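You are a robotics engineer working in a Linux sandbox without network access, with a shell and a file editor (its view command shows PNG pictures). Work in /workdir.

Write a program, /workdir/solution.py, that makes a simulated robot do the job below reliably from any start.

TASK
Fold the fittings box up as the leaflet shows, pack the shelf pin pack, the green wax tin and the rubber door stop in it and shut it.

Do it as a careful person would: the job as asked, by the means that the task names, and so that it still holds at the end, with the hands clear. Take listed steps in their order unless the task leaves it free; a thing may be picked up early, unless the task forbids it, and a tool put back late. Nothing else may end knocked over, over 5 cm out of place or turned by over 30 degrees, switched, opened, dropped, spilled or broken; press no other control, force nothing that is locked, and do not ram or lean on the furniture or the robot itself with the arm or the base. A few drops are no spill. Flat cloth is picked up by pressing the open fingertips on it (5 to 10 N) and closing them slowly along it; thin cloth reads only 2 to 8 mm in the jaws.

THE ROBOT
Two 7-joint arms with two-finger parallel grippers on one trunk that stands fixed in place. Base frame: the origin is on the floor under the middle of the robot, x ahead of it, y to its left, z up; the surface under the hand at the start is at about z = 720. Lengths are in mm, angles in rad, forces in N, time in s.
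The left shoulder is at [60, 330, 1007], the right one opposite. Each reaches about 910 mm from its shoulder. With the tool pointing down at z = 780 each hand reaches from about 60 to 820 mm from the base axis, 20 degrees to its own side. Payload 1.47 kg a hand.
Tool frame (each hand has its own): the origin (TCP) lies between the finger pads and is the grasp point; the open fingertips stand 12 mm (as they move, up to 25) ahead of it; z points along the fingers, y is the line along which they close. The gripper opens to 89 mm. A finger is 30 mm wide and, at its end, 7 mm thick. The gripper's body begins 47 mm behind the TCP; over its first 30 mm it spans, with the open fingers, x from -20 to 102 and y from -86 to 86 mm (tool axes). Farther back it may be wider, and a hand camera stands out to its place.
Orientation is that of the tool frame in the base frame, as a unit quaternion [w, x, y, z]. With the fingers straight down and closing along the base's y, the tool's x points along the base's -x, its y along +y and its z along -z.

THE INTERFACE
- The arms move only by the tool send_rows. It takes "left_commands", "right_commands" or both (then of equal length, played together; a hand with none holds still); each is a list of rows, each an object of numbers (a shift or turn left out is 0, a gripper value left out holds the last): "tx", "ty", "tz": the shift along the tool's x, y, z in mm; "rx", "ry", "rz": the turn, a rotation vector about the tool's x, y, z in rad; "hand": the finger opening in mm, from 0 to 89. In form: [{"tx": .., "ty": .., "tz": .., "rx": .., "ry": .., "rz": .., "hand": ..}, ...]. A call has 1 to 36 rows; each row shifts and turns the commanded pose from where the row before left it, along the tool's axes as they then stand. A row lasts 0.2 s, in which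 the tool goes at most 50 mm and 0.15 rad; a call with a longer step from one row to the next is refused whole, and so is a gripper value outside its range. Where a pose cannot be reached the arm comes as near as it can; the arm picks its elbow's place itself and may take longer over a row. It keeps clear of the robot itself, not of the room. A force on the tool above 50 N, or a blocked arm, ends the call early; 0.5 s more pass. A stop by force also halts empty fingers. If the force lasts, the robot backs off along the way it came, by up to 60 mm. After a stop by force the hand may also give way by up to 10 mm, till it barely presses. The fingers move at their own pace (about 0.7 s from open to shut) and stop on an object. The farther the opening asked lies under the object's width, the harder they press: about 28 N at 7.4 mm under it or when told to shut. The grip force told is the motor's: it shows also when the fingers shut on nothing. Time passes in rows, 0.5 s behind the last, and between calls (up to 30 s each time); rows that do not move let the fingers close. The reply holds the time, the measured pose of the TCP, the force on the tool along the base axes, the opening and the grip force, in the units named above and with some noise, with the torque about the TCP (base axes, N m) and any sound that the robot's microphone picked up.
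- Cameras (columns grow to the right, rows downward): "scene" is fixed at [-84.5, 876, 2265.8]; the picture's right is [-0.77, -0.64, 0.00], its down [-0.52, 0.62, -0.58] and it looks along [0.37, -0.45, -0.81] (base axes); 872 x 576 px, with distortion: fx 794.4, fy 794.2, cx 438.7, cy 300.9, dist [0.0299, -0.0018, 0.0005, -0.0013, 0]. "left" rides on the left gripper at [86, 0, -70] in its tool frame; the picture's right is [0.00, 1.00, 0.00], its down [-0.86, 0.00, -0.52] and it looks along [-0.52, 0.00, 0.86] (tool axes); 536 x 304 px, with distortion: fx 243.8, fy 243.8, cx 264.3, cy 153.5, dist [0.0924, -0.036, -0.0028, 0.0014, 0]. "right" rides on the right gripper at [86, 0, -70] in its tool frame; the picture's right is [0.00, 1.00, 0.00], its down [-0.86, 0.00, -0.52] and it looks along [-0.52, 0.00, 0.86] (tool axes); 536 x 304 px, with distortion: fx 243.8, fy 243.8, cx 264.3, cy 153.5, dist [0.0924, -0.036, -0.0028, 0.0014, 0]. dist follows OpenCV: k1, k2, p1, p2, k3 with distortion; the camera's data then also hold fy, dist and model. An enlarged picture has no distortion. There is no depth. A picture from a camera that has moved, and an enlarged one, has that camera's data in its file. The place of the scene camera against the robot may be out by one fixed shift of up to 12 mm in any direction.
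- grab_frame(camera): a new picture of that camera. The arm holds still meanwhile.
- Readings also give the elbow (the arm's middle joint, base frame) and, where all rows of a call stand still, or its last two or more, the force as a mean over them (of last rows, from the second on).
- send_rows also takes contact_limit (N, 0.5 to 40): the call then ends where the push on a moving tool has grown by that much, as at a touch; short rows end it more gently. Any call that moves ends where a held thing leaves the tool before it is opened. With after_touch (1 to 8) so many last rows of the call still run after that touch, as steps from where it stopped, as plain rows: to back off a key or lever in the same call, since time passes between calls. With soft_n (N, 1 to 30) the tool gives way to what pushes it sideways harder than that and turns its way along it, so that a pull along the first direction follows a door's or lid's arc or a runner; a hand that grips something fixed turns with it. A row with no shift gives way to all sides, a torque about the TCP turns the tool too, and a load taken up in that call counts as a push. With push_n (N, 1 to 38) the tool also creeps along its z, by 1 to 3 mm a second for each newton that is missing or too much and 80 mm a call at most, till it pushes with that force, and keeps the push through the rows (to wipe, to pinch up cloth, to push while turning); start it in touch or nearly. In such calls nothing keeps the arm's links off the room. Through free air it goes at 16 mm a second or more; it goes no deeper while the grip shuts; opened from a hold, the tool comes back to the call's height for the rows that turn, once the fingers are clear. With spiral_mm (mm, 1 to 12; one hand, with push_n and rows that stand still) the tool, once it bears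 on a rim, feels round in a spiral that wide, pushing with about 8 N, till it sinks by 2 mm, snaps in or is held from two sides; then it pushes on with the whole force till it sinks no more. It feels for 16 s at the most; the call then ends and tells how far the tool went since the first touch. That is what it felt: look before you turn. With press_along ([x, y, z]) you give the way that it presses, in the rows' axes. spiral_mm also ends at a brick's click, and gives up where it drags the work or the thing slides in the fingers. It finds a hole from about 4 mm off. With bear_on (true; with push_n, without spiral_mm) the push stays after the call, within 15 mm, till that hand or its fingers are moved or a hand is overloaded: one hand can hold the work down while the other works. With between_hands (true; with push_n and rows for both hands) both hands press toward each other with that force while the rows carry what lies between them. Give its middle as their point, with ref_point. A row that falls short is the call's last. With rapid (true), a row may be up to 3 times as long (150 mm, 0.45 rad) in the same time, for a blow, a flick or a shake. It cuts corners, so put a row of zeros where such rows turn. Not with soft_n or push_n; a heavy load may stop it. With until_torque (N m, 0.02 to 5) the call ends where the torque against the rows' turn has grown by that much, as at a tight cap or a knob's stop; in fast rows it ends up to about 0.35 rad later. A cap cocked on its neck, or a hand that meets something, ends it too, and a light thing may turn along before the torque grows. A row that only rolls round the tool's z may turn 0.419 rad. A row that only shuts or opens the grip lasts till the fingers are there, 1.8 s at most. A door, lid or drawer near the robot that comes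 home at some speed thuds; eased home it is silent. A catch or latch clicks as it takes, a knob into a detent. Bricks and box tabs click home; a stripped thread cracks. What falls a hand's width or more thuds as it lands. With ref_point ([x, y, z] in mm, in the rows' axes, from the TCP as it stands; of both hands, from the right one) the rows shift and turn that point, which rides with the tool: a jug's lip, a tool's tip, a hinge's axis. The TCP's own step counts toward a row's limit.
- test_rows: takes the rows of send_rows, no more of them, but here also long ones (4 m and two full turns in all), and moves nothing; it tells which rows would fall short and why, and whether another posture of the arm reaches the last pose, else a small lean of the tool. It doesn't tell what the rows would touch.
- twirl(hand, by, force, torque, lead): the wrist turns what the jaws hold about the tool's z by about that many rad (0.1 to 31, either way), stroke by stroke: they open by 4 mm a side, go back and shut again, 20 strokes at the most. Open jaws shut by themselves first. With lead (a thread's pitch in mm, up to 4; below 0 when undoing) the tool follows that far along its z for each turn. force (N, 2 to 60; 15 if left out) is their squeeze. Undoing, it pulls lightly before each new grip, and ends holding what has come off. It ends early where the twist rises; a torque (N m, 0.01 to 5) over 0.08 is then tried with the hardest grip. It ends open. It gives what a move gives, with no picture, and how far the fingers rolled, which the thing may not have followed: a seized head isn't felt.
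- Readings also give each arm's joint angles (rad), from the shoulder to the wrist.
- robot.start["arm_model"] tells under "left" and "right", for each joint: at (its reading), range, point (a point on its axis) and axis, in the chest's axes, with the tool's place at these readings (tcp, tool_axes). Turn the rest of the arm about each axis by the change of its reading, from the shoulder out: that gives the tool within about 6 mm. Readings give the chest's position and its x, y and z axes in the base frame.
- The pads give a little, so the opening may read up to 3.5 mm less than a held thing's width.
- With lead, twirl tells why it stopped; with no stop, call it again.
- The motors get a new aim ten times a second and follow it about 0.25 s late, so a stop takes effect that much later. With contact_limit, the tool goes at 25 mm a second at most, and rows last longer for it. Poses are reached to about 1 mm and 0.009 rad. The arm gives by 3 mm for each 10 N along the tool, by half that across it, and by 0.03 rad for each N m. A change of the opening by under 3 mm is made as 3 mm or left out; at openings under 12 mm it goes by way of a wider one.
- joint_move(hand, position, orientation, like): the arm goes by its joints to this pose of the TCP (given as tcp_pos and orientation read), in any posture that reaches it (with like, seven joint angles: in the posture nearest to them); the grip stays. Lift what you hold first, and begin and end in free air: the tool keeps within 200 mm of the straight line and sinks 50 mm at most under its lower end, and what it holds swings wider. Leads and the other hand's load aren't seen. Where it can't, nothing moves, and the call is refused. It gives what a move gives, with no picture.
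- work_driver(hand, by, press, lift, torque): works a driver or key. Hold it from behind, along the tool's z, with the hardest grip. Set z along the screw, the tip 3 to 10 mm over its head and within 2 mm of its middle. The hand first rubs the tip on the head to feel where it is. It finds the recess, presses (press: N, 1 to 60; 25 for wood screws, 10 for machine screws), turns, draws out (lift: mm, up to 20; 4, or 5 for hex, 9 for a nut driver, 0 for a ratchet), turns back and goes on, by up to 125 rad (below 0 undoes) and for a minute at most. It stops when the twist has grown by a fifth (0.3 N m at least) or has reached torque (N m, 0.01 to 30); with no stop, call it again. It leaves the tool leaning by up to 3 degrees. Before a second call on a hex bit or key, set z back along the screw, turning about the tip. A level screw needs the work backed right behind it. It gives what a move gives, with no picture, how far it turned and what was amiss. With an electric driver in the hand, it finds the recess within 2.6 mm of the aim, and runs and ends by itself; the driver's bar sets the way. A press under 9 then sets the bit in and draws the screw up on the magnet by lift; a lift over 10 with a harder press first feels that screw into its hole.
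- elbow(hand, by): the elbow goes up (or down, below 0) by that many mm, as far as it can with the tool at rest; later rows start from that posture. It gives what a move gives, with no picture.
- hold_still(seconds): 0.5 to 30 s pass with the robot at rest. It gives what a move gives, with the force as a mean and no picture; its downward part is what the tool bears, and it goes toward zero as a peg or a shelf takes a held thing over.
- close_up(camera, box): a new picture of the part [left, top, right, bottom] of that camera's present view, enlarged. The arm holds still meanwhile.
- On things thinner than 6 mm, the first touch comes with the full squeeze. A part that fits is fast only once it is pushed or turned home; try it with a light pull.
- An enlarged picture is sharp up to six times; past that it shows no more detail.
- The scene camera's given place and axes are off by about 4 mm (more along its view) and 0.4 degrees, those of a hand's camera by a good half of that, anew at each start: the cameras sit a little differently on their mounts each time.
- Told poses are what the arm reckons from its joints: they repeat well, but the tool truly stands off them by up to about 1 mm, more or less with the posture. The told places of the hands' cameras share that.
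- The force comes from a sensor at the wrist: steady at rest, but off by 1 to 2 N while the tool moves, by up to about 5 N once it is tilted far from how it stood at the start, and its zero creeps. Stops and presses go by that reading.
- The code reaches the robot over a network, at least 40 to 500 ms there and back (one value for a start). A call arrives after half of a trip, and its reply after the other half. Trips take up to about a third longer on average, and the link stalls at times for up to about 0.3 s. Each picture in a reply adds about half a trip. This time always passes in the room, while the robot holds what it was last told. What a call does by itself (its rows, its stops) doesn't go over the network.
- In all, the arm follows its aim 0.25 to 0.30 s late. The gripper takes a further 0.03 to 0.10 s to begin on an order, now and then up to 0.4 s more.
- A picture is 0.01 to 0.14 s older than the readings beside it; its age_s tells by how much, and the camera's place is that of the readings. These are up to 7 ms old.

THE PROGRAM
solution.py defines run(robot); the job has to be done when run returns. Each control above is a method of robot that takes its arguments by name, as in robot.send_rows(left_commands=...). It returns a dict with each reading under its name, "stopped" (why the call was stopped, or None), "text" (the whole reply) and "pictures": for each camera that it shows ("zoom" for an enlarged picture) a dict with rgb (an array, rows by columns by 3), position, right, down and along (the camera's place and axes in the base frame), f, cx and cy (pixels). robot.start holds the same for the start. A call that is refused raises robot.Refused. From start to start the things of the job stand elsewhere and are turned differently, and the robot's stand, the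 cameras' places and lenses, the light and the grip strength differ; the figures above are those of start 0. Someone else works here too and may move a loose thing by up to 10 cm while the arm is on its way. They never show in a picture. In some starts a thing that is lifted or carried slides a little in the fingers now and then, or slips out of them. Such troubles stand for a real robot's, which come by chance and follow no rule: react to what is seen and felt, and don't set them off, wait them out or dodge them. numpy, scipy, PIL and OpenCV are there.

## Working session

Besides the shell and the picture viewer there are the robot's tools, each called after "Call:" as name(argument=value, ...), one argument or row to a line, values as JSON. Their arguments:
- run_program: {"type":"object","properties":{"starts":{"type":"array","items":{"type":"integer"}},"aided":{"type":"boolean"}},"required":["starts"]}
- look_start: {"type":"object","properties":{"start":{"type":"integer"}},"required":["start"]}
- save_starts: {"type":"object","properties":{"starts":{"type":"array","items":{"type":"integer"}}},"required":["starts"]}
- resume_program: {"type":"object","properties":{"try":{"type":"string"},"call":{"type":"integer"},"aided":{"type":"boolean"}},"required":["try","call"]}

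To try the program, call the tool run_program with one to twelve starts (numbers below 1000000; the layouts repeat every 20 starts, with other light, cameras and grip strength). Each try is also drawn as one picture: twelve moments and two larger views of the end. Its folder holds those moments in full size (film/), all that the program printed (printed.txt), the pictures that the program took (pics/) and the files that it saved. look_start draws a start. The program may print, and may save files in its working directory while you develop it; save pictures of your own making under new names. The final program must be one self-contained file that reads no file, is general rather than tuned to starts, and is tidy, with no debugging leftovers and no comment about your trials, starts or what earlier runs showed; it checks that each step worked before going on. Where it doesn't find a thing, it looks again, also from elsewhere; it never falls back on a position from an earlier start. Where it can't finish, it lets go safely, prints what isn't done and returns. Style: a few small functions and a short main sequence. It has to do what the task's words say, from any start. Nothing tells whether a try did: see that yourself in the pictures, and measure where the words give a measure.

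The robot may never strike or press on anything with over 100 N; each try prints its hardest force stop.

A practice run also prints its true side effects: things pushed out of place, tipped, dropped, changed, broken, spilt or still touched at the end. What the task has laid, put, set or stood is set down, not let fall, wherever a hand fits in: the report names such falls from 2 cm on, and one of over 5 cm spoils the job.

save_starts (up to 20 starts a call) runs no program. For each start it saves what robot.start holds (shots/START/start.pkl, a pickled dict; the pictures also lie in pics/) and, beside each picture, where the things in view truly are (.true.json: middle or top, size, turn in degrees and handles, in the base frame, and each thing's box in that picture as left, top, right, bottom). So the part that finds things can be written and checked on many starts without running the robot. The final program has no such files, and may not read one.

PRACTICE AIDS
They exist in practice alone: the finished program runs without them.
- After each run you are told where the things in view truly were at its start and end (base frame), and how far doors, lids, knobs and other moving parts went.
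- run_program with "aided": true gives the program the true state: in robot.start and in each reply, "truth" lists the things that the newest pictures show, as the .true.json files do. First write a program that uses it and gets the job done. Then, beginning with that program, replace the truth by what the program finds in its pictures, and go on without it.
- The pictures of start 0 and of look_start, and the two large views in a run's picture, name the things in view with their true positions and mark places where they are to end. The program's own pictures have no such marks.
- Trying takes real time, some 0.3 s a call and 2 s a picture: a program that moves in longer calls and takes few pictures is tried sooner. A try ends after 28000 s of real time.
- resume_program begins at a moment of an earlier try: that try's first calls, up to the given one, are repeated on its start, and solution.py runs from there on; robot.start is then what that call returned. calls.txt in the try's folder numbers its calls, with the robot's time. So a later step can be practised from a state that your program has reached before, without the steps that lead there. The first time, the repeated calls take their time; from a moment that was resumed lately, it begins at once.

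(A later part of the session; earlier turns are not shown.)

```bash
cd /workdir && ls && cat mk.sh && cat dev/arm.py
```

```text
__pycache__
dev
lg.sh
mk.sh
pics
runs
shots
sm.py
solution.py
start0
view
#!/bin/sh
cat dev/arm.py dev/moves.py $(for f in "$@"; do echo dev/$f.py; done) dev/dbg.py > solution.py && python3 -m py_compile solution.py
import re
import numpy as np
import cv2
from dataclasses import dataclass, replace
from scipy.spatial.transform import Rotation

TABLE = 720.0
X, Y, Z = np.eye(3)
HANDS = ('left', 'right')
JOINT_STIFFNESS = np.array([1500., 1500., 1000., 1000., 1000., 800., 800.])   # N m / rad
TOOL_GIVE = np.diag([0.15, 0.15, 0.3])                                        # mm / N
ELBOW_OUT = [-0.7, 0.85, 0.9, 1.8, -0.7, 0.9]
SHOULDER = {'left': (60, 330, 1007), 'right': (60, -330, 1007)}
PAD_WIDTH, PAD_THICK, PAD_FACE = 31.0, 7.0, 5.5
CARD = 3.0


class Trouble(Exception):
    """A step did not come off."""


def vec(*a):
    return np.array(a, float)


def unit(v):
    return np.asarray(v, float) / np.linalg.norm(v)


def turn(axis, degrees):
    return Rotation.from_rotvec(unit(axis) * np.radians(degrees)).as_matrix()


def sincos(degrees):
    return np.sin(np.radians(degrees)), np.cos(np.radians(degrees))


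def wrap(degrees, middle=0.0):
    return (degrees - middle + 180.0) % 360.0 - 180.0 + middle


def wrist_range(hand, heading):
    """The same heading, in the range through which this wrist can roll."""
    return wrap(heading, 32.0 if hand == 'right' else -32.0)


def finger_reach(gap):
    """How far the fingertips stand ahead of the TCP at this opening."""
    return np.sqrt(55.0 ** 2 - (gap / 2 - 9) ** 2) - 30.0


def tool_axes(heading, lean):
    """Fingers down, camera side toward heading, top leaning by lean (degrees toward x and y)."""
    upright = turn(Z, heading) @ np.diag([1., -1., -1.])
    return Rotation.from_rotvec(np.radians([-lean[1], lean[0], 0])).as_matrix() @ upright


@dataclass
class Pose:
    tip: np.ndarray      # the point midway between the fingertips
    heading: float
    lean: np.ndarray
    gap: float

    @property
    def axes(self):
        return tool_axes(self.heading, self.lean)

    @property
    def tcp(self):
        return self.tip - self.axes[:, 2] * finger_reach(self.gap)

    def shifted(self, by):
        return replace(self, tip=self.tip + by)

    def raised(self, z):
        return self.shifted(Z * (z - self.tip[2]))

    def toward(self, other, t):
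        return Pose(*(a + (b - a) * t for a, b in zip(vars(self).values(), vars(other).values())))


class Arms:
    """Both arms, moved along ways of poses."""

    def __init__(self, robot):
        self.robot, self.last = robot, robot.start
        self.carrying = False
        self.model = robot.start['arm_model']
        self.aim, self.zero = {}, {hand: np.zeros(3) for hand in HANDS}
        for hand in HANDS:
            self.resync(hand)

    def call(self, control, **arguments):
        reply = getattr(self.robot, control)(**arguments)
        if 'left_tcp_pos' in reply:
            self.last = reply
        return reply

    def measured(self, hand):
        w, x, y, z = self.last[hand + '_orientation']
        axes = Rotation.from_quat([x, y, z, w]).as_matrix()
        up, gap = -axes[:, 2], self.last[hand + '_opening']
        lean = up[:2] / max(np.hypot(*up[:2]), 1e-9) * np.degrees(np.arccos(min(up[2], 1.0)))
        ahead = tool_axes(0, lean).T @ axes[:, 0]
        heading = wrist_range(hand, np.degrees(np.arctan2(-ahead[1], ahead[0])))
        return Pose(self.last[hand + '_tcp_pos'] + axes[:, 2] * finger_reach(gap), heading, lean, gap)

    def force(self, hand):
        return self.last[hand + '_wrist_force'] - self.zero[hand]

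    def tare(self, hand, pose):
        """Come to rest at a pose in free air and take the force and the pose read there as true."""
        self.go({hand: [pose] * 3}, pace=10)
        self.zero[hand] = np.array(self.last[hand + '_wrist_force'])
        self.resync(hand)

    def resync(self, hand):
        now = self.measured(hand)
        gap = self.aim[hand].gap if hand in self.aim else now.gap
        self.aim[hand] = replace(now, gap=gap).shifted(now.axes[:, 2] * (finger_reach(gap) - finger_reach(now.gap)))

    def kinematics(self, hand, joints):
        """The TCP, the tool's axes and the 6 x 7 Jacobian at these joint angles."""
        model = self.model[hand]
        moved, shift, points, axes = np.eye(3), np.zeros(3), [], []
        for angle, at, point, axis in zip(joints, model['at'], model['point'], model['axis']):
            points.append(moved @ point + shift)
            axes.append(moved @ axis)
            step = turn(axes[-1], np.degrees(angle - at))
            moved, shift = step @ moved, step @ (shift - points[-1]) + points[-1]
        tcp = moved @ model['tcp'] + shift
        jacobian = np.c_[np.cross(axes, tcp - np.array(points)), axes].T
        return tcp + self.last['chest position'], moved @ np.transpose(model['tool_axes']), jacobian

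    def posture(self, hand, pose):
        """Joint angles for a pose, with the elbow out to the side, away from where the shoulder locks."""
        roll = np.radians(30 + (pose.heading if hand == 'left' else -pose.heading))
        joints, scale = vec(*ELBOW_OUT, roll), vec(300, 300, 300, 1, 1, 1)
        for _ in range(40):
            tcp, axes, jacobian = self.kinematics(hand, joints)
            miss = np.r_[pose.tcp - tcp, Rotation.from_matrix(pose.axes @ axes.T).as_rotvec()] / scale
            joints += np.linalg.pinv(jacobian / scale[:, None], 1e-3) @ miss * min(1, 0.2 / (np.linalg.norm(miss) + 1e-9))
        return joints

    def give(self, hand):
        """The tool's shift for each newton that acts on it (3 x 3), in the present posture."""
        levers = self.kinematics(hand, self.last[hand + '_joint angles'])[2][:3]
        tool = self.aim[hand].axes
        return levers / JOINT_STIFFNESS @ levers.T / 1000 + tool @ TOOL_GIVE @ tool.T

    def pushing(self, hand, pose, force):
        """The pose to ask for so that the tool stands at pose while it pushes with force."""
        return pose.shifted(self.give(hand) @ force)

    def steps(self, hand, way, pace, spin):
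        here, out = self.aim[hand], []
        for there in way:
            angle = Rotation.from_matrix(here.axes.T @ there.axes).magnitude()
            angle = max(angle, np.radians(abs(there.heading - here.heading)))
            n = int(max(np.linalg.norm(there.tcp - here.tcp) / pace, angle / spin, 0)) + 1
            out += [here.toward(there, (i + 1) / n) for i in range(n)]
            here = there
        return out

    def row(self, here, there):
        shift = here.axes.T @ (there.tcp - here.tcp)
        spin = Rotation.from_matrix(here.axes.T @ there.axes).as_rotvec()
        return dict(zip(('tx', 'ty', 'tz', 'rx', 'ry', 'rz', 'hand'),
                        map(float, (*shift, *spin, np.clip(there.gap, 0, 89)))))

    def move(self, ways, pace=35.0, spin=0.125, **options):
        """Take each named hand through its poses. Returns why it was stopped, or None."""
        plans = {hand: self.steps(hand, way, pace, spin) for hand, way in ways.items()}
        while any(plans.values()):
            count = min(36, max(map(len, plans.values())))
            parts = {hand: (plan + [plan[-1] if plan else self.aim[hand]] * count)[:count] for hand, plan in plans.items()}
            rows = {hand + '_commands': [self.row(*pair) for pair in zip([self.aim[hand]] + part, part)]
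                    for hand, part in parts.items()}
            stopped = self.call('send_rows', **rows, **options)['stopped']
            if stopped and 'left the tool' in stopped and not self.carrying:
                count = int(re.search(r'row (\d+)', stopped).group(1))
                self.recover({hand: part[count - 1] for hand, part in parts.items()})
            elif stopped:
                for hand in HANDS:
                    self.resync(hand)
                return stopped
            else:
                for hand, part in parts.items():
                    self.aim[hand] = part[-1]
                    self.check_reached(hand)
            plans = {hand: plan[count:] for hand, plan in plans.items()}
        return None

    def go(self, ways, **options):
        stopped = self.move(ways, **options)
        if stopped:
            raise Trouble(stopped)

    def settle(self, hand, pose):
        """Go to a pose in free air by the joints, with the elbow out to the side."""
        x, y, z, w = Rotation.from_matrix(pose.axes).as_quat()
        self.call('joint_move', hand=hand, position=pose.tcp.tolist(), orientation=[w, x, y, z],
                  like=self.posture(hand, pose).tolist())
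        self.resync(hand)

    def recover(self, poses):
        """Card that slides off a finger stops the call and slackens both hands: take up the aims again."""
        self.aim.update(poses)
        aims = dict(self.aim)
        for hand in HANDS:
            self.resync(hand)
        for hand in sorted(HANDS, key=lambda hand: hand in poses):
            self.move({hand: [aims[hand]]}, pace=6)

    def check_reached(self, hand):
        is_at, aim = self.measured(hand), self.aim[hand]
        miss = is_at.tcp - aim.tcp - self.give(hand) @ self.force(hand)
        if np.linalg.norm(miss) > 12 or Rotation.from_matrix(is_at.axes.T @ aim.axes).magnitude() > 0.1:
            self.resync(hand)
            raise Trouble(f'the {hand} hand cannot reach {aim.tip.round()}')
```

```bash
cd /workdir && cat dev/moves.py
```

```text
class Box:
    """Where the box lies. Its axes: x across the sides, y from the front wall to the lid, z up."""

    def __init__(self, x, y, yaw, z=TABLE):
        self.origin, self.yaw, self.axes = vec(x, y, z), yaw, turn(Z, yaw)

    def shifted(self, by):
        x, y, z = self.origin + by
        return Box(x, y, self.yaw, z)

    def world(self, points):
        return self.origin + np.asarray(points) @ self.axes.T

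    def local(self, points):
        return (points - self.origin) @ self.axes

    def toward(self, other, t):
        return Box(*(self.origin + (other.origin - self.origin) * t)[:2], self.yaw + wrap(other.yaw - self.yaw) * t)

    def near(self, other, mm, degrees):
        return np.linalg.norm(self.origin - other.origin) < mm and abs(wrap(self.yaw - other.yaw)) < degrees

    def stance(self, hand, point, heading=180, lean=0, gap=0.0, cant=0):
        """A pose given in the box's axes; the hand's top leans along y by lean and along x by cant."""
        return Pose(self.world(point), wrist_range(hand, heading + self.yaw), self.axes[:2, :2] @ (cant, lean), gap)


def travel(arms, hand, pose, height=115.0):
    """Up, across and down to a pose."""
    here, above = arms.aim[hand], pose.raised(max(TABLE + height, pose.tip[2]))
    if here.tip[2] < TABLE + height - 3:
        arms.go({hand: [here.raised(TABLE + height)]})
    arms.settle(hand, above)
    arms.go({hand: [above, pose]}, pace=25)


def hold(arms, hand, pose, press):
    """Set the lowest edge of the shut fingertips on the spot pose.tip and press down there."""
    pose = pose.shifted(Z * (abs(pose.axes[2, :2]) @ (PAD_WIDTH / 2 - 2, PAD_THICK - 1)))
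    travel(arms, hand, pose.shifted(Z * 20))
    arms.tare(hand, pose.shifted(Z * 7))
    arms.go({hand: [pose, *[arms.pushing(hand, pose, -min(press, 15) * Z)] * 3]}, pace=4)
    for _ in range(4):
        lacking = arms.force(hand) - press * Z
        if arms.measured(hand).tip[2] < pose.tip[2] - 6:
            raise Trouble(f'the {hand} hand found nothing to press on')
        if np.linalg.norm(lacking) > 2.5:
            arms.go({hand: [arms.pushing(hand, arms.aim[hand], lacking)] * 3}, pace=4)


def release(arms, hand, height=115.0):
    at = replace(arms.measured(hand), gap=arms.aim[hand].gap)
    arms.go({hand: [at.shifted(Z * 1), at.shifted(Z * 4), at.raised(max(TABLE + height, at.tip[2] + 8))]}, pace=15)


def finger_shape(gap, side):
    """Corners of one finger in tool axes, from the point between the fingertips."""
    pad = [(x * 14, side * (gap / 2 + y), z) for x in (-1, 1) for y in (0, 6) for z in (0, -30)]
    return np.array(pad + [(x * 8, side * (gap / 2 + 13), -12) for x in (-1, 1)])


def twice(poses):
    return [pose for pose in poses for _ in range(2)]


def drag(arms, box, goal):
    """Slide the flat blank under a fingertip of each hand."""
    spots = {'left': -146, 'right': 190}

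    def finger(hand, box, z):
        tip = box.world((0, spots[hand], z))
        return Pose(tip, 0.0, unit((SHOULDER[hand] - tip)[:2]) * 30, 0.0)

    for hand in HANDS:
        hold(arms, hand, finger(hand, box, CARD), 15)
    sunk = {hand: arms.aim[hand].tip - finger(hand, box, 0).tip for hand in HANDS}
    ways = {hand: [finger(hand, box.toward(goal, t), 0).shifted(sunk[hand]) for t in np.linspace(0, 1, 30)] for hand in HANDS}
    arms.go(ways, pace=15)
    for hand in HANDS:
        release(arms, hand)


def fold_flat_panel(arms, hand, holder, box, hinge, out, width, heading, upto, push=16, squash=0):
    """Raise a panel off the table by pushing on its cut edge, and bend it over by upto degrees.

    Returns the box with its place across that edge, and the table's height, as the finger felt them."""
    outward = box.axes @ vec(*out, 0)
    base = box.stance(hand, (*hinge, 0), heading).shifted(outward * PAD_FACE)

    def at(s, z, along=0.0, up=0.0):
        return arms.pushing(hand, base.shifted(outward * s + Z * z), outward * along + Z * up)

    def turning(angle):
        s, c = sincos(angle)
        on_edge = np.clip((85 - angle) / 40, 0, 1)
        lift = 200 / width * min(1, angle / 15)
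        radius, drop = (width, np.interp(angle, [42, 67], [0, 9])) if angle < 90 else (width - 9, 0)
        return at(radius * c + 1.5 * s + slack * (1 - on_edge * c), 1.5 + radius * s - 1.5 * c - drop - slack * on_edge * s,
                  -push * on_edge * c - lift * s, -push * on_edge * s + lift * c)

    travel(arms, hand, at(width + 7, 20))
    arms.tare(hand, at(width + 7, 6))
    for z in (0, -2, -4):
        arms.go({hand: [at(width + 7, z, 0, -4)] * 3}, pace=4)
        if arms.force(hand)[2] > 2:
            break
    base = base.raised(arms.measured(hand).tip[2])
    held = arms.aim[holder]
    arms.go({hand: [at(width, 0, -3, -3)]}, pace=2)
    arms.go({hand: [at(width, 0, -push, -2)] * 3, holder: [arms.pushing(holder, held, outward * push * 0.5)]}, pace=2)
    for _ in range(3):
        lacking = push - outward @ arms.force(hand)
        if lacking < 1.5:
            break
        base = base.shifted(-outward * (outward @ arms.give(hand) @ outward) * lacking)
        arms.go({hand: [at(width, 0, -push, -2)] * 3}, pace=2)
    slack = outward @ (arms.measured(hand).tip - base.tip) - width
    felt = box.shifted(outward * (outward @ (base.tip - box.world((*hinge, 0))) - PAD_FACE + slack) + Z * (base.tip[2] - box.origin[2]))
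    arms.go({hand: [turning(angle) for angle in (5, 10, 15, 20, 28, 35, 45, 45)]}, pace=3)
    arms.go({hand: [turning(angle) for angle in (*range(55, upto - 3, 12), upto, upto)], holder: [held]}, pace=4)
    if squash:
        for _ in range(3):
            lacking = squash - arms.force(hand)[2]
            if lacking > 2.5:
                arms.go({hand: [arms.pushing(hand, arms.aim[hand], -Z * lacking)] * 3}, pace=3)
        arms.call('hold_still', seconds=4)
    if upto < 90:
        arms.go({hand: [at(width * 0.7 + slack, width * 0.6), at(width + 12, 15)]}, pace=8)
    else:
        arms.go({hand: [turning(angle) for angle in range(upto, 84, -10)] + [at(25 + slack, width - 5), at(28 + slack, width + 20)]}, pace=6)
    return felt


def set_upright(arms, box, hinge, angle):
    """Pinch a panel that was bent over and leave it at angle. Tells whether it was there."""
    outward, (s, c) = np.sign(hinge[0]), sincos(angle)

    def astride(r, gap):
        return box.stance('right', (hinge[0] + outward * r * c, hinge[1], 1.5 + r * s), 90, gap=gap, cant=outward * (90 - angle))

    arms.go({'right': [astride(65, 50)] * 3 + [astride(14, 50)] + [astride(14, 0)] * 6}, pace=15)
    found = 1 < arms.measured('right').gap < 5
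    arms.go({'right': [astride(14, 30)] * 3 + [astride(65, 30)]}, pace=15)
    return found


def fold_ear(arms, hand, box, sx, sy):
    """Swing an ear in with one finger, then pinch it against its side so that the crease keeps it there."""
    root, inward, along = vec(sx * 101.5, sy * 73.5, 0), vec(-sx, 0, 0), vec(0, sy, 0)
    tool = box.axes.T @ box.stance(hand, root, 90).axes
    side = np.sign(tool[:, 1] @ inward)

    def swinging(angle, z=14, off=0):
        gap = np.interp(angle, [20, 75, 135], [0, 58, 50])
        s, c = sincos(angle)
        ear, normal = along * c + inward * s, -along * s + inward * c
        corners = (finger_shape(gap, side) if angle > 0 else np.r_[finger_shape(0, 1), finger_shape(0, -1)]) @ tool.T
        middle = tool[:, 1] * side * (gap / 2 + 3) * (angle > 0)
        point = root + ear * 36 - normal * (1.5 + off + ((corners - middle) @ normal).max()) - middle
        return box.stance(hand, point + Z * z, 90, gap=gap)

    def pinching(gap):
        return box.stance(hand, root - along * 30 + inward * (gap / 2 - 2) + Z * 14, 90, gap=gap, cant=sx * 5)

    travel(arms, hand, swinging(-50, z=70, off=4), 80)
    arms.go({hand: [swinging(-50, off=4)] * 2}, pace=15)
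    arms.go({hand: [swinging(angle) for angle in range(-45, 136, 15)] + [pinching(gap) for gap in (36, 24, 12, 12, 12)]}, pace=8)
    arms.go({hand: [pinching(24), pinching(36)] + [swinging(angle) for angle in (135, 120, 105, 90, 80)] + [swinging(80, z=80)]}, pace=10)


def roll_front(arms, box):
    """Raise the front wall and roll the inner wall over the ears."""
    def edge(y, z, lean, gap=0, push=0, down=0):
        """The pad edge of the outer fingertip at (y, z)."""
        s, c = sincos(lean)
        pose = box.stance('left', (0, y + gap / 2 * c, z + gap / 2 * s), 180, -lean, gap)
        return arms.pushing('left', pose, box.axes @ vec(0, push, -down))

    def rising(angle):
        s, c = sincos(angle)
        return edge(-81.5 - 60 * c, 60 * s - 3, 33, 0, 4)

    def backing(angle):
        s, c = sincos(angle)
        return edge(-76.5 - 20 * c - 1.5 * s, 1.5 + 20 * s - 1.5 * c, 45, 85, 6)

    def rolling(bend):
        (sh, ch), (s, c) = sincos(bend / 2), sincos(bend)
        y, z = 1.5 + 6.8 * sh + 32 * s - 1.5 * c, 46.5 + 6.8 * ch + 32 * c + 1.5 * s
        low = np.interp(bend, [90, 120, 150, 180], [20, 19, 16, 14.5])
        return edge(-78, low, np.degrees(np.arctan2(z - low, y)), np.hypot(z - low, y), 7, np.interp(bend, [70, 90, 180], [0, 4, 0]))

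    def closing(y, z, lean, up=0):
        """The pad edge of the inner fingertip at (y, z), the outer pad on the front wall."""
        s, c = sincos(lean)
        gap = max(0, (y + 78) * c + (z - (48 if lean < 0 else z)) * s)
        return edge(y - gap * c, z - gap * s, lean, gap, 2, -up)

    arms.go({'left': [edge(-183, 6, 33)]}, pace=15)
    arms.go({'left': [edge(-155, 6, 33)] + [rising(angle) for angle in range(12, 91, 13)]}, pace=5)
    arms.go({'left': twice([edge(-74, 60, 20, 0, 3), edge(-74, 59, 0, 0, 3)])}, pace=3, spin=0.06)
    arms.go({'left': twice(edge(-74, z, 0, 0, 1, down) for z, down in ((53, 12), (50, 20), (48, 28), (48, 34), (48, 34)))}, pace=3)
    arms.go({'left': [edge(-74, 53, 0), edge(-76, 62, 0), edge(-90, 80, 0), edge(-125, 80, 25, 85), edge(-125, 35, 45, 85)]}, pace=8)
    arms.go({'left': twice([edge(-108, 17, 45, 85)] + [backing(angle) for angle in (55, 75, 90)])}, pace=4, spin=0.06)
    arms.go({'left': twice(rolling(bend) for bend in (70, 90, 105, 120, 135))}, pace=4, spin=0.06)
    ends = [closing(-51, 20, 5), closing(-55, 18, -6), closing(-60, 18, -8, 3), closing(-65, 18, -8, 6), closing(-70, 18, -8, 6)]
    arms.go({'left': twice(twice(ends)) + [replace(ends[-1], gap=0)] * 5}, pace=4, spin=0.06)
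    arms.go({'left': [edge(-73, 16, 0, 0, 0, 15)] * 3}, pace=2)
    arms.go({'left': [box.stance('left', (0, -73, 16), gap=30)] * 3 + [box.stance('left', (0, -73, 100), gap=30)]}, pace=8)


def press_tabs_home(arms, box):
    hold(arms, 'left', box.stance('left', (0, -73, 50), 90), 36)
    release(arms, 'left')


def slide_tray(arms, box, goal):
    """Take the tray by its front wall and slide it."""
    def grip(box, gap, z=22):
        return box.stance('left', (0, -73, z), gap=gap)

    travel(arms, 'left', grip(box, 28))
    arms.go({'left': [grip(box, 0)] * 5 + [grip(goal, 0)] * 2 + [grip(goal, 28)] * 4 + [grip(goal, 28, 115)]}, pace=12)


def crease_back_wall(arms, box):
    """Take the lid by its near wing, which keeps it straight, and swing it up about the back wall's crease."""
    def by_wing(angle, gap, back=0, pull=0):
        swing = turn(X, angle)
        pose = box.stance('right', vec(97, 76.5, 1.5) + swing @ vec(0, 100, 16.5), 270, 55 - angle, gap)
        return arms.pushing('right', pose.shifted(-pose.axes[:, 2] * back), box.axes @ swing @ Y * pull)

    travel(arms, 'right', by_wing(0, 40, 100), 130)
    arms.tare('right', by_wing(0, 40))
    arms.go({'right': [by_wing(0, 0)] * 5})
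    arms.go({'right': [by_wing(angle, 0, 0, 3) for angle in (5, 10, 20, 30, 45, 60, 75, 85, 90, 90)]}, pace=8, spin=0.08)
    arms.go({'right': [by_wing(angle, 0) for angle in (75, 60, 50)] + [by_wing(50, 40)] * 4
             + [by_wing(50, 40, 70), by_wing(50, 40, 70).shifted(Z * 100)]}, pace=12)


def shut_lid(arms, box):
    """Push the lid over. Astride the back edge, the right hand backs it while the left tucks the flap in."""
    def behind(wall, lid, r, gap):
        """The front finger on the lid's outer face, r from the lid's crease."""
        (sw, cw), (s, c) = sincos(wall), sincos(wall + lid)
        along, out = vec(0, c, s), vec(0, s, -c)
        tool = box.axes.T @ box.stance('right', (0, 0, 0), 180, 45).axes
        side = -np.sign(tool[1, 1])
        corners = finger_shape(gap, side) @ tool.T
        crease = vec(0, 76.5 + 44.7 * cw, 1.5 + 44.7 * sw)
        point = crease + along * (r - tool[:, 1] @ along * side * gap / 2) + out * (1.5 - (corners @ out).min())
        return box.stance('right', point, 180, 45, gap)

    def astride(lid, back=0):
        s, c = sincos(lid)
        front, rear = vec(76.5 - 76 * s + 1.5 * c, 46.2 + 76 * c + 1.5 * s), vec(78.5 + back, 37)
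        span = rear - front
        return box.stance('right', (0, *(front + rear) / 2), 180, np.degrees(np.arctan2(-span[1], span[0])), np.hypot(*span))

    def tucking(lid, flap, r, off=0, push=0):
        """The fingertip on the flap, r from its crease; flap is its turn from upright."""
        (s, c), (sf, cf) = sincos(lid), sincos(flap)
        point = vec(80 - 143.8 * s, 46.2 + 143.8 * c) + r * vec(-sf, cf) + vec(cf, sf) * (1.5 + off + 3.9 * abs(cf + sf))
        return arms.pushing('left', box.stance('left', (0, *point), 180, -45), box.axes @ Y * push)

    above = behind(22, 0, 150, 0).shifted(Z * 110)
    travel(arms, 'right', above, 200)
    arms.go({'right': [behind(22, 0, 150, 0)]}, pace=25)
    arms.tare('right', behind(22, 0, 120, 0))
    arms.go({'right': [behind(wall, 0, 120, 0) for wall in (35, 50, 70, 90)]}, pace=10)
    arms.go({'right': [behind(90, 15, 100, 40)] + [behind(90, 30, 76, 85)] * 2}, pace=6)
    release(arms, 'left', 60)
    arms.go({'left': [box.stance('left', (0, -130, 80), 180, -45)] * 2}, pace=10)
    arms.go({'right': [behind(90, 38, 76, 85), behind(90, 46, 76, 85)] + [astride(lid) for lid in (55, 60, 68, 68)]}, pace=4)
    arms.go({'left': [tucking(68, 122, 28, 30)] * 2}, pace=10)
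    arms.go({'left': [tucking(68, *step) for step in ((122, 28, 8), (137, 27, 0, 2), (152, 25, 0, 3), (167, 23, 0, 4), (185, 21, 0, 5), (185, 21, 0, 5))]}, pace=3)
    arms.go({'right': twice(astride(lid) for lid in (70, 72, 74, 76, 78)),
             'left': twice(tucking(lid, 185, r, 0, 5) for lid, r in ((70, 20), (72, 19), (74, 18), (76, 17), (78, 16)))}, pace=10)
    arms.go({'left': [tucking(78, 180, 13, 35)]}, pace=5)
    arms.go({'right': [astride(lid) for lid in (82, 85, 88, 88, 88)]}, pace=2)
    arms.go({'right': [astride(88, 6)] * 3 + [astride(88, 6).shifted(Z * 80)]}, pace=8)
```

```bash
cd /workdir && cat dev/j1.py && cat dev/dbg.py && cat sm.py && cat lg.sh
```

```text
TRAY_PLACE, LID_PLACE = Box(540, -170, 180), Box(530, -20, 180)
ITEMS = {'shelf pin pack': ((-42, 0), 45), 'green wax tin': ((42, -27), 49), 'rubber door stop': ((42, 30), 41)}


def view_pose(hand, spot, height=330):
    return Pose(vec(spot[0] - 50, spot[1], TABLE + height - 118), 0.0, vec(-31, 0), 89.0)


def look(arms, hand, spot, height=330):
    travel(arms, hand, view_pose(hand, spot, height))
    arms.call('grab_frame', camera=hand)
    return tbox()


def stand_by(arms, hand):
    travel(arms, hand, Pose(vec(450, 200 if hand == 'left' else -420, TABLE + 200), 0.0, vec(0, 0), arms.aim[hand].gap))


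def carry(arms, name, to):
    t, width = TRUTH[name], ITEMS[name][1]
    def grip(p, heading, gap, z):
        return Pose(vec(*p[:2], TABLE + z), heading, -12 * np.array(sincos(heading))[::-1], gap)
    radial = np.degrees(np.arctan2(t['centre'][1] - 330, t['centre'][0] - 60))
    heading = radial if 'pin' not in name else wrap(2 * t['yaw'], 2 * radial) / 2
    look(arms, 'left', t['centre'], 230)
    travel(arms, 'left', grip(t['centre'], heading, width + 25, 50), 80)
    t = TRUTH[name]
    arms.go({'left': [grip(t['centre'], heading, width + 25, 9)] * 2 + [grip(t['centre'], heading, width - 6, 9)] * 5}, pace=15)
    arms.carrying = True
    arms.go({'left': [grip(t['centre'], heading, width - 6, 72), grip(to, -90, width - 6, 72), grip(to, -90, width - 6, 30)]}, pace=25)
    arms.move({'left': [grip(to, -90, width - 6, 6)]}, pace=4, contact_limit=4)
    arms.carrying = False
    at = arms.aim['left']
    arms.go({'left': [replace(at, gap=width + 12)] * 4 + [replace(at, gap=width + 12).raised(TABLE + 100)]}, pace=20)


def place_blank(arms):
    look(arms, 'left', (560, 150), 400)
    box = look(arms, 'right', (560, -200), 400)
    for _ in range(3):
        if box.near(TRAY_PLACE, 15, 4.5): break
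        drag(arms, box, TRAY_PLACE)
        stand_by(arms, 'left')
        box = look(arms, 'right', (540, -220))
    return box


def sides(arms, box):
    for sx in (1, -1):
        hold(arms, 'left', box.stance('left', (-25 * sx, -55, CARD), 180, -25), 30)
        fold_flat_panel(arms, 'right', 'left', box, (101.5 * sx, 20), (sx, 0), 45.5, 90, 170, squash=25)
        print(set_upright(arms, box, (101.5 * sx, 20), 84))
        release(arms, 'left')
        stand_by(arms, 'left')
        box = look(arms, 'right', (540, -220))
    return box


def ears(arms, box):
    hold(arms, 'left', box.stance('left', (0, -152, CARD), 180, -25), 30)
    for sx, sy in ((-1, -1), (-1, 1), (1, 1), (1, -1)):
        fold_ear(arms, 'right', box, sx, sy)
    release(arms, 'left')
    stand_by(arms, 'left')
    return look(arms, 'right', (540, -220))


def front(arms, box):
    hold(arms, 'right', box.stance('right', (0, 45, CARD), 180, 25), 30)
    felt = fold_flat_panel(arms, 'left', 'right', box, (0, -121.5), (0, -1), 49.5, 180, 75)
    print('felt', box.local(felt.origin))
    roll_front(arms, felt)
    press_tabs_home(arms, felt)
    release(arms, 'right')
    stand_by(arms, 'left')
    return look(arms, 'right', (540, -220))


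def pack(arms, box):
    stand_by(arms, 'right')
    for name, (spot, width) in ITEMS.items():
        look(arms, 'left', (560, 150), 400)
        carry(arms, name, box.world((*spot, 0)))
    slide_tray(arms, box, LID_PLACE)
    stand_by(arms, 'left')
    return look(arms, 'right', (530, -120))


def lid_parts(arms, box):
    for sx in (1, -1):
        hold(arms, 'left', box.stance('left', (-30 * sx, 140, CARD), 180, -25), 30)
        fold_flat_panel(arms, 'right', 'left', box, (97 * sx, 205), (sx, 0), 38, 90, 170, squash=10)
        print(set_upright(arms, box, (97 * sx, 205), 93))
        release(arms, 'left')
        stand_by(arms, 'left')
        box = look(arms, 'right', (530, -120))
    hold(arms, 'left', box.stance('left', (0, 135, CARD), 180, -25), 30)
    fold_flat_panel(arms, 'right', 'left', box, (0, 265), (0, 1), 36, 180, 105, push=18)
    release(arms, 'left')
    stand_by(arms, 'left')
    return look(arms, 'right', (530, -120))


def shut(arms, box):
    hold(arms, 'left', box.stance('left', (-40, -70.5, 48), 180, -30), 28)
    crease_back_wall(arms, box)
    shut_lid(arms, box)
    stand_by(arms, 'left')
    look(arms, 'right', (530, -20))
    arms.call('hold_still', seconds=5)


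def run(robot):
    arms = Arms(robot)
    box = place_blank(arms)
    for step in (sides, ears, front, pack, lid_parts, shut):
        print('==', step.__name__)
        box = step(arms, box)


# ---------------- development only ----------------
import sys, json, pickle
_log = open('log.txt', 'w')
_print = print
def print(*a, **k): _print(*a, file=_log, flush=True, **k)
np.set_printoptions(precision=1, suppress=True, linewidth=220)
MODEL = {'left': {'at': [0.68801, -0.26267, -0.24958, 2.12476, -0.0672, 1.27252, -2.67507], 'range': [[-3.05433, 3.05433], [-2.02458, 2.05949], [-3.05433, 3.05433], [-0.05236, 3.15905], [-3.05433, 3.05433], [-1.65806, 3.10669], [-3.05433, 3.05433]], 'point': [[60.0, 330.0, 0.0], [60.0, 330.0, 0.0], [1.2, 378.3, 282.9], [47.4, 357.1, 296.2], [362.5, 204.4, 269.4], [362.5, 204.4, 269.4], [430.3, 170.2, 172.4]], 'axis': [[0.0, 0.0, -1.0], [0.635, 0.7725, 0.0], [0.2006, -0.1649, -0.9657], [0.431, 0.9001, -0.0641], [-0.8537, 0.4298, 0.294], [0.4497, 0.8932, 0.0001], [0.0001, -0.0001, 1.0]], 'slides': [False, False, False, False, False, False, False], 'tcp': [430.3, 170.2, 22.6], 'tool_axes': [[-1.0, -0.0001, 0.0001], [-0.0001, 1.0, 0.0001], [-0.0001, 0.0001, -1.0]]}, 'right': {'at': [1.47533, -0.43825, -0.86446, 2.01638, -0.33179, 1.42558, -2.43386], 'range': [[-3.05433, 3.05433], [-2.02458, 2.05949], [-3.05433, 3.05433], [-0.05236, 3.15905], [-3.05433, 3.05433], [-1.65806, 3.10669], [-3.05433, 3.05433]], 'point': [[60.0, -330.0, 0.0], [60.0, -330.0, 0.0], [48.1, -453.8, 265.3], [90.8, -426.9, 279.8], [372.5, -218.5, 303.7], [372.5, -218.5, 303.7], [430.4, -168.9, 207.0]], 'axis': [[0.0, 0.0, 1.0], [-0.9954, 0.0954, 0.0], [-0.0405, -0.4224, 0.9055], [-0.5804, 0.7476, 0.3228], [0.7513, 0.6445, -0.1418], [-0.651, 0.759, 0.0003], [0.0021, 0.0022, -1.0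]], 'slides': [False, False, False, False, False, False, False], 'tcp': [430.7, -168.5, 57.2], 'tool_axes': [[-1.0, -0.0012, -0.0021], [-0.0012, 1.0, 0.0022], [0.0021, 0.0022, -1.0]]}}
TRUTH, SHOWN, NCALL, BASE = {}, {}, [0], [0]
def _note(r):
    for t in r.get('truth') or []: TRUTH[t['name']] = t
def tbox():
    t = TRUTH['fittings box']
    return Box(*t['centre'][:2], t['yaw'])
def ang(n): return TRUTH['fittings box ' + n]['now']
def angles():
    out = []
    for k, t in sorted(TRUTH.items()):
        if 'now' in t and 'fittings' in k and abs(t['now'] - SHOWN.get(k, 0)) > 0.7:
            SHOWN[k] = t['now']
            out.append(f"{k[13:].replace('right ', 'R').replace('left ', 'L').replace(' ', '_')}={t['now']:.0f}")
    for k in ('fittings box', 'shelf pin pack', 'green wax tin', 'rubber door stop'):
        if k in TRUTH:
            t = TRUTH[k]; v = (*map(int, t['centre']), int(t['yaw'] % 360), t['tilt'])
            if k not in SHOWN or max(abs(p - q) for p, q in zip(v, SHOWN[k])) > 1:
                SHOWN[k] = v; out.append(f"{k.split()[-1]}={v}".replace(' ', ''))
    return ' '.join(out)
_init, _call = Arms.__init__, Arms.call
def init(self, robot):
    robot.start.setdefault('arm_model', MODEL)
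    _note(robot.start); _init(self, robot)
def call(self, control, **kw):
    r = _call(self, control, **kw); _note(r); NCALL[0] += 1
    f, names = sys._getframe(1), []
    while f and f.f_code.co_name != 'run':
        if 'self' not in f.f_locals and f.f_code.co_name not in ('attempt', '<lambda>', '<listcomp>', '<dictcomp>'): names.append(f'{f.f_code.co_name}:{f.f_lineno}')
        f = f.f_back
    s = f"[{NCALL[0] + BASE[0]}] {'<'.join(names[:2])} "
    if control in ('grab_frame', 'close_up'):
        json.dump(TRUTH, open(f'truth_{NCALL[0] + BASE[0]:03d}.json', 'w')); s += control
    else:
        box = tbox() if 'fittings box' in TRUTH else Box(540, -170, 180)
        for h in HANDS:
            if h + '_commands' in kw or kw.get('hand') == h or np.linalg.norm(self.force(h)) > 3:
                m = self.measured(h); F = box.axes.T @ self.force(h); p = box.local(m.tip)
                s += f"{h[0].upper()}({p[0]:.0f},{p[1]:.0f},{p[2]:.1f}) F({F[0]:.0f},{F[1]:.0f},{F[2]:.0f}) " + (f"w{m.gap:.1f} " if m.gap > 0.5 else '')
    print(s, angles(), ('STOP ' + r['stopped'][:110]) if r.get('stopped') else '')
    for l in r['text'].split('\n'):
        if re.search('sound|click|thud|heard|crack|short', l) and 'truth' not in l: print('   >>', l[:200])
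    return r
Arms.__init__, Arms.call = init, call
def resume_sync(a):
    for h in HANDS:
        if np.linalg.norm(a.force(h)) > 4: a.aim[h] = a.pushing(h, a.aim[h], -a.force(h))
import sys,glob,re,os
ds=sorted(glob.glob('runs/*')); last=ds[-1].split('/')[1][:3]
pat=sys.argv[1] if len(sys.argv)>1 else last
for d in sorted(glob.glob(f'runs/{pat}*')):
    print('#',d); cur={}; mx={}; out=[]
    for l in open(d+'/log.txt'):
        for k,v in re.findall(r'(\w+)=(\S+)',l):
            cur[k]=v
            try: mx[k]=max(mx.get(k,-999),float(v))
            except ValueError: pass
        if 'grab_frame' in l and cur:
            out.append(re.match(r'\[\d+\]',l).group(0)+' '+' '.join(f"{k}={v}"+(f"^{mx[k]:.0f}" if k in mx and mx[k]>float(v)+3 else '') for k,v in cur.items())); cur={}; mx={}
        elif not l.startswith('[') or ('STOP' in l and 'left the tool' not in l and 'as much as was asked' not in l): out.append(l.strip()[:200])
    print('\n'.join(out), cur or '')
    print(''.join(open(d+'/printed.txt').readlines()[-1:]))
#!/bin/sh
for d in $(ls -d runs/* | tail -${1:-1}); do echo $d; cat $d/log.txt; tail -n 12 $d/printed.txt; done
```

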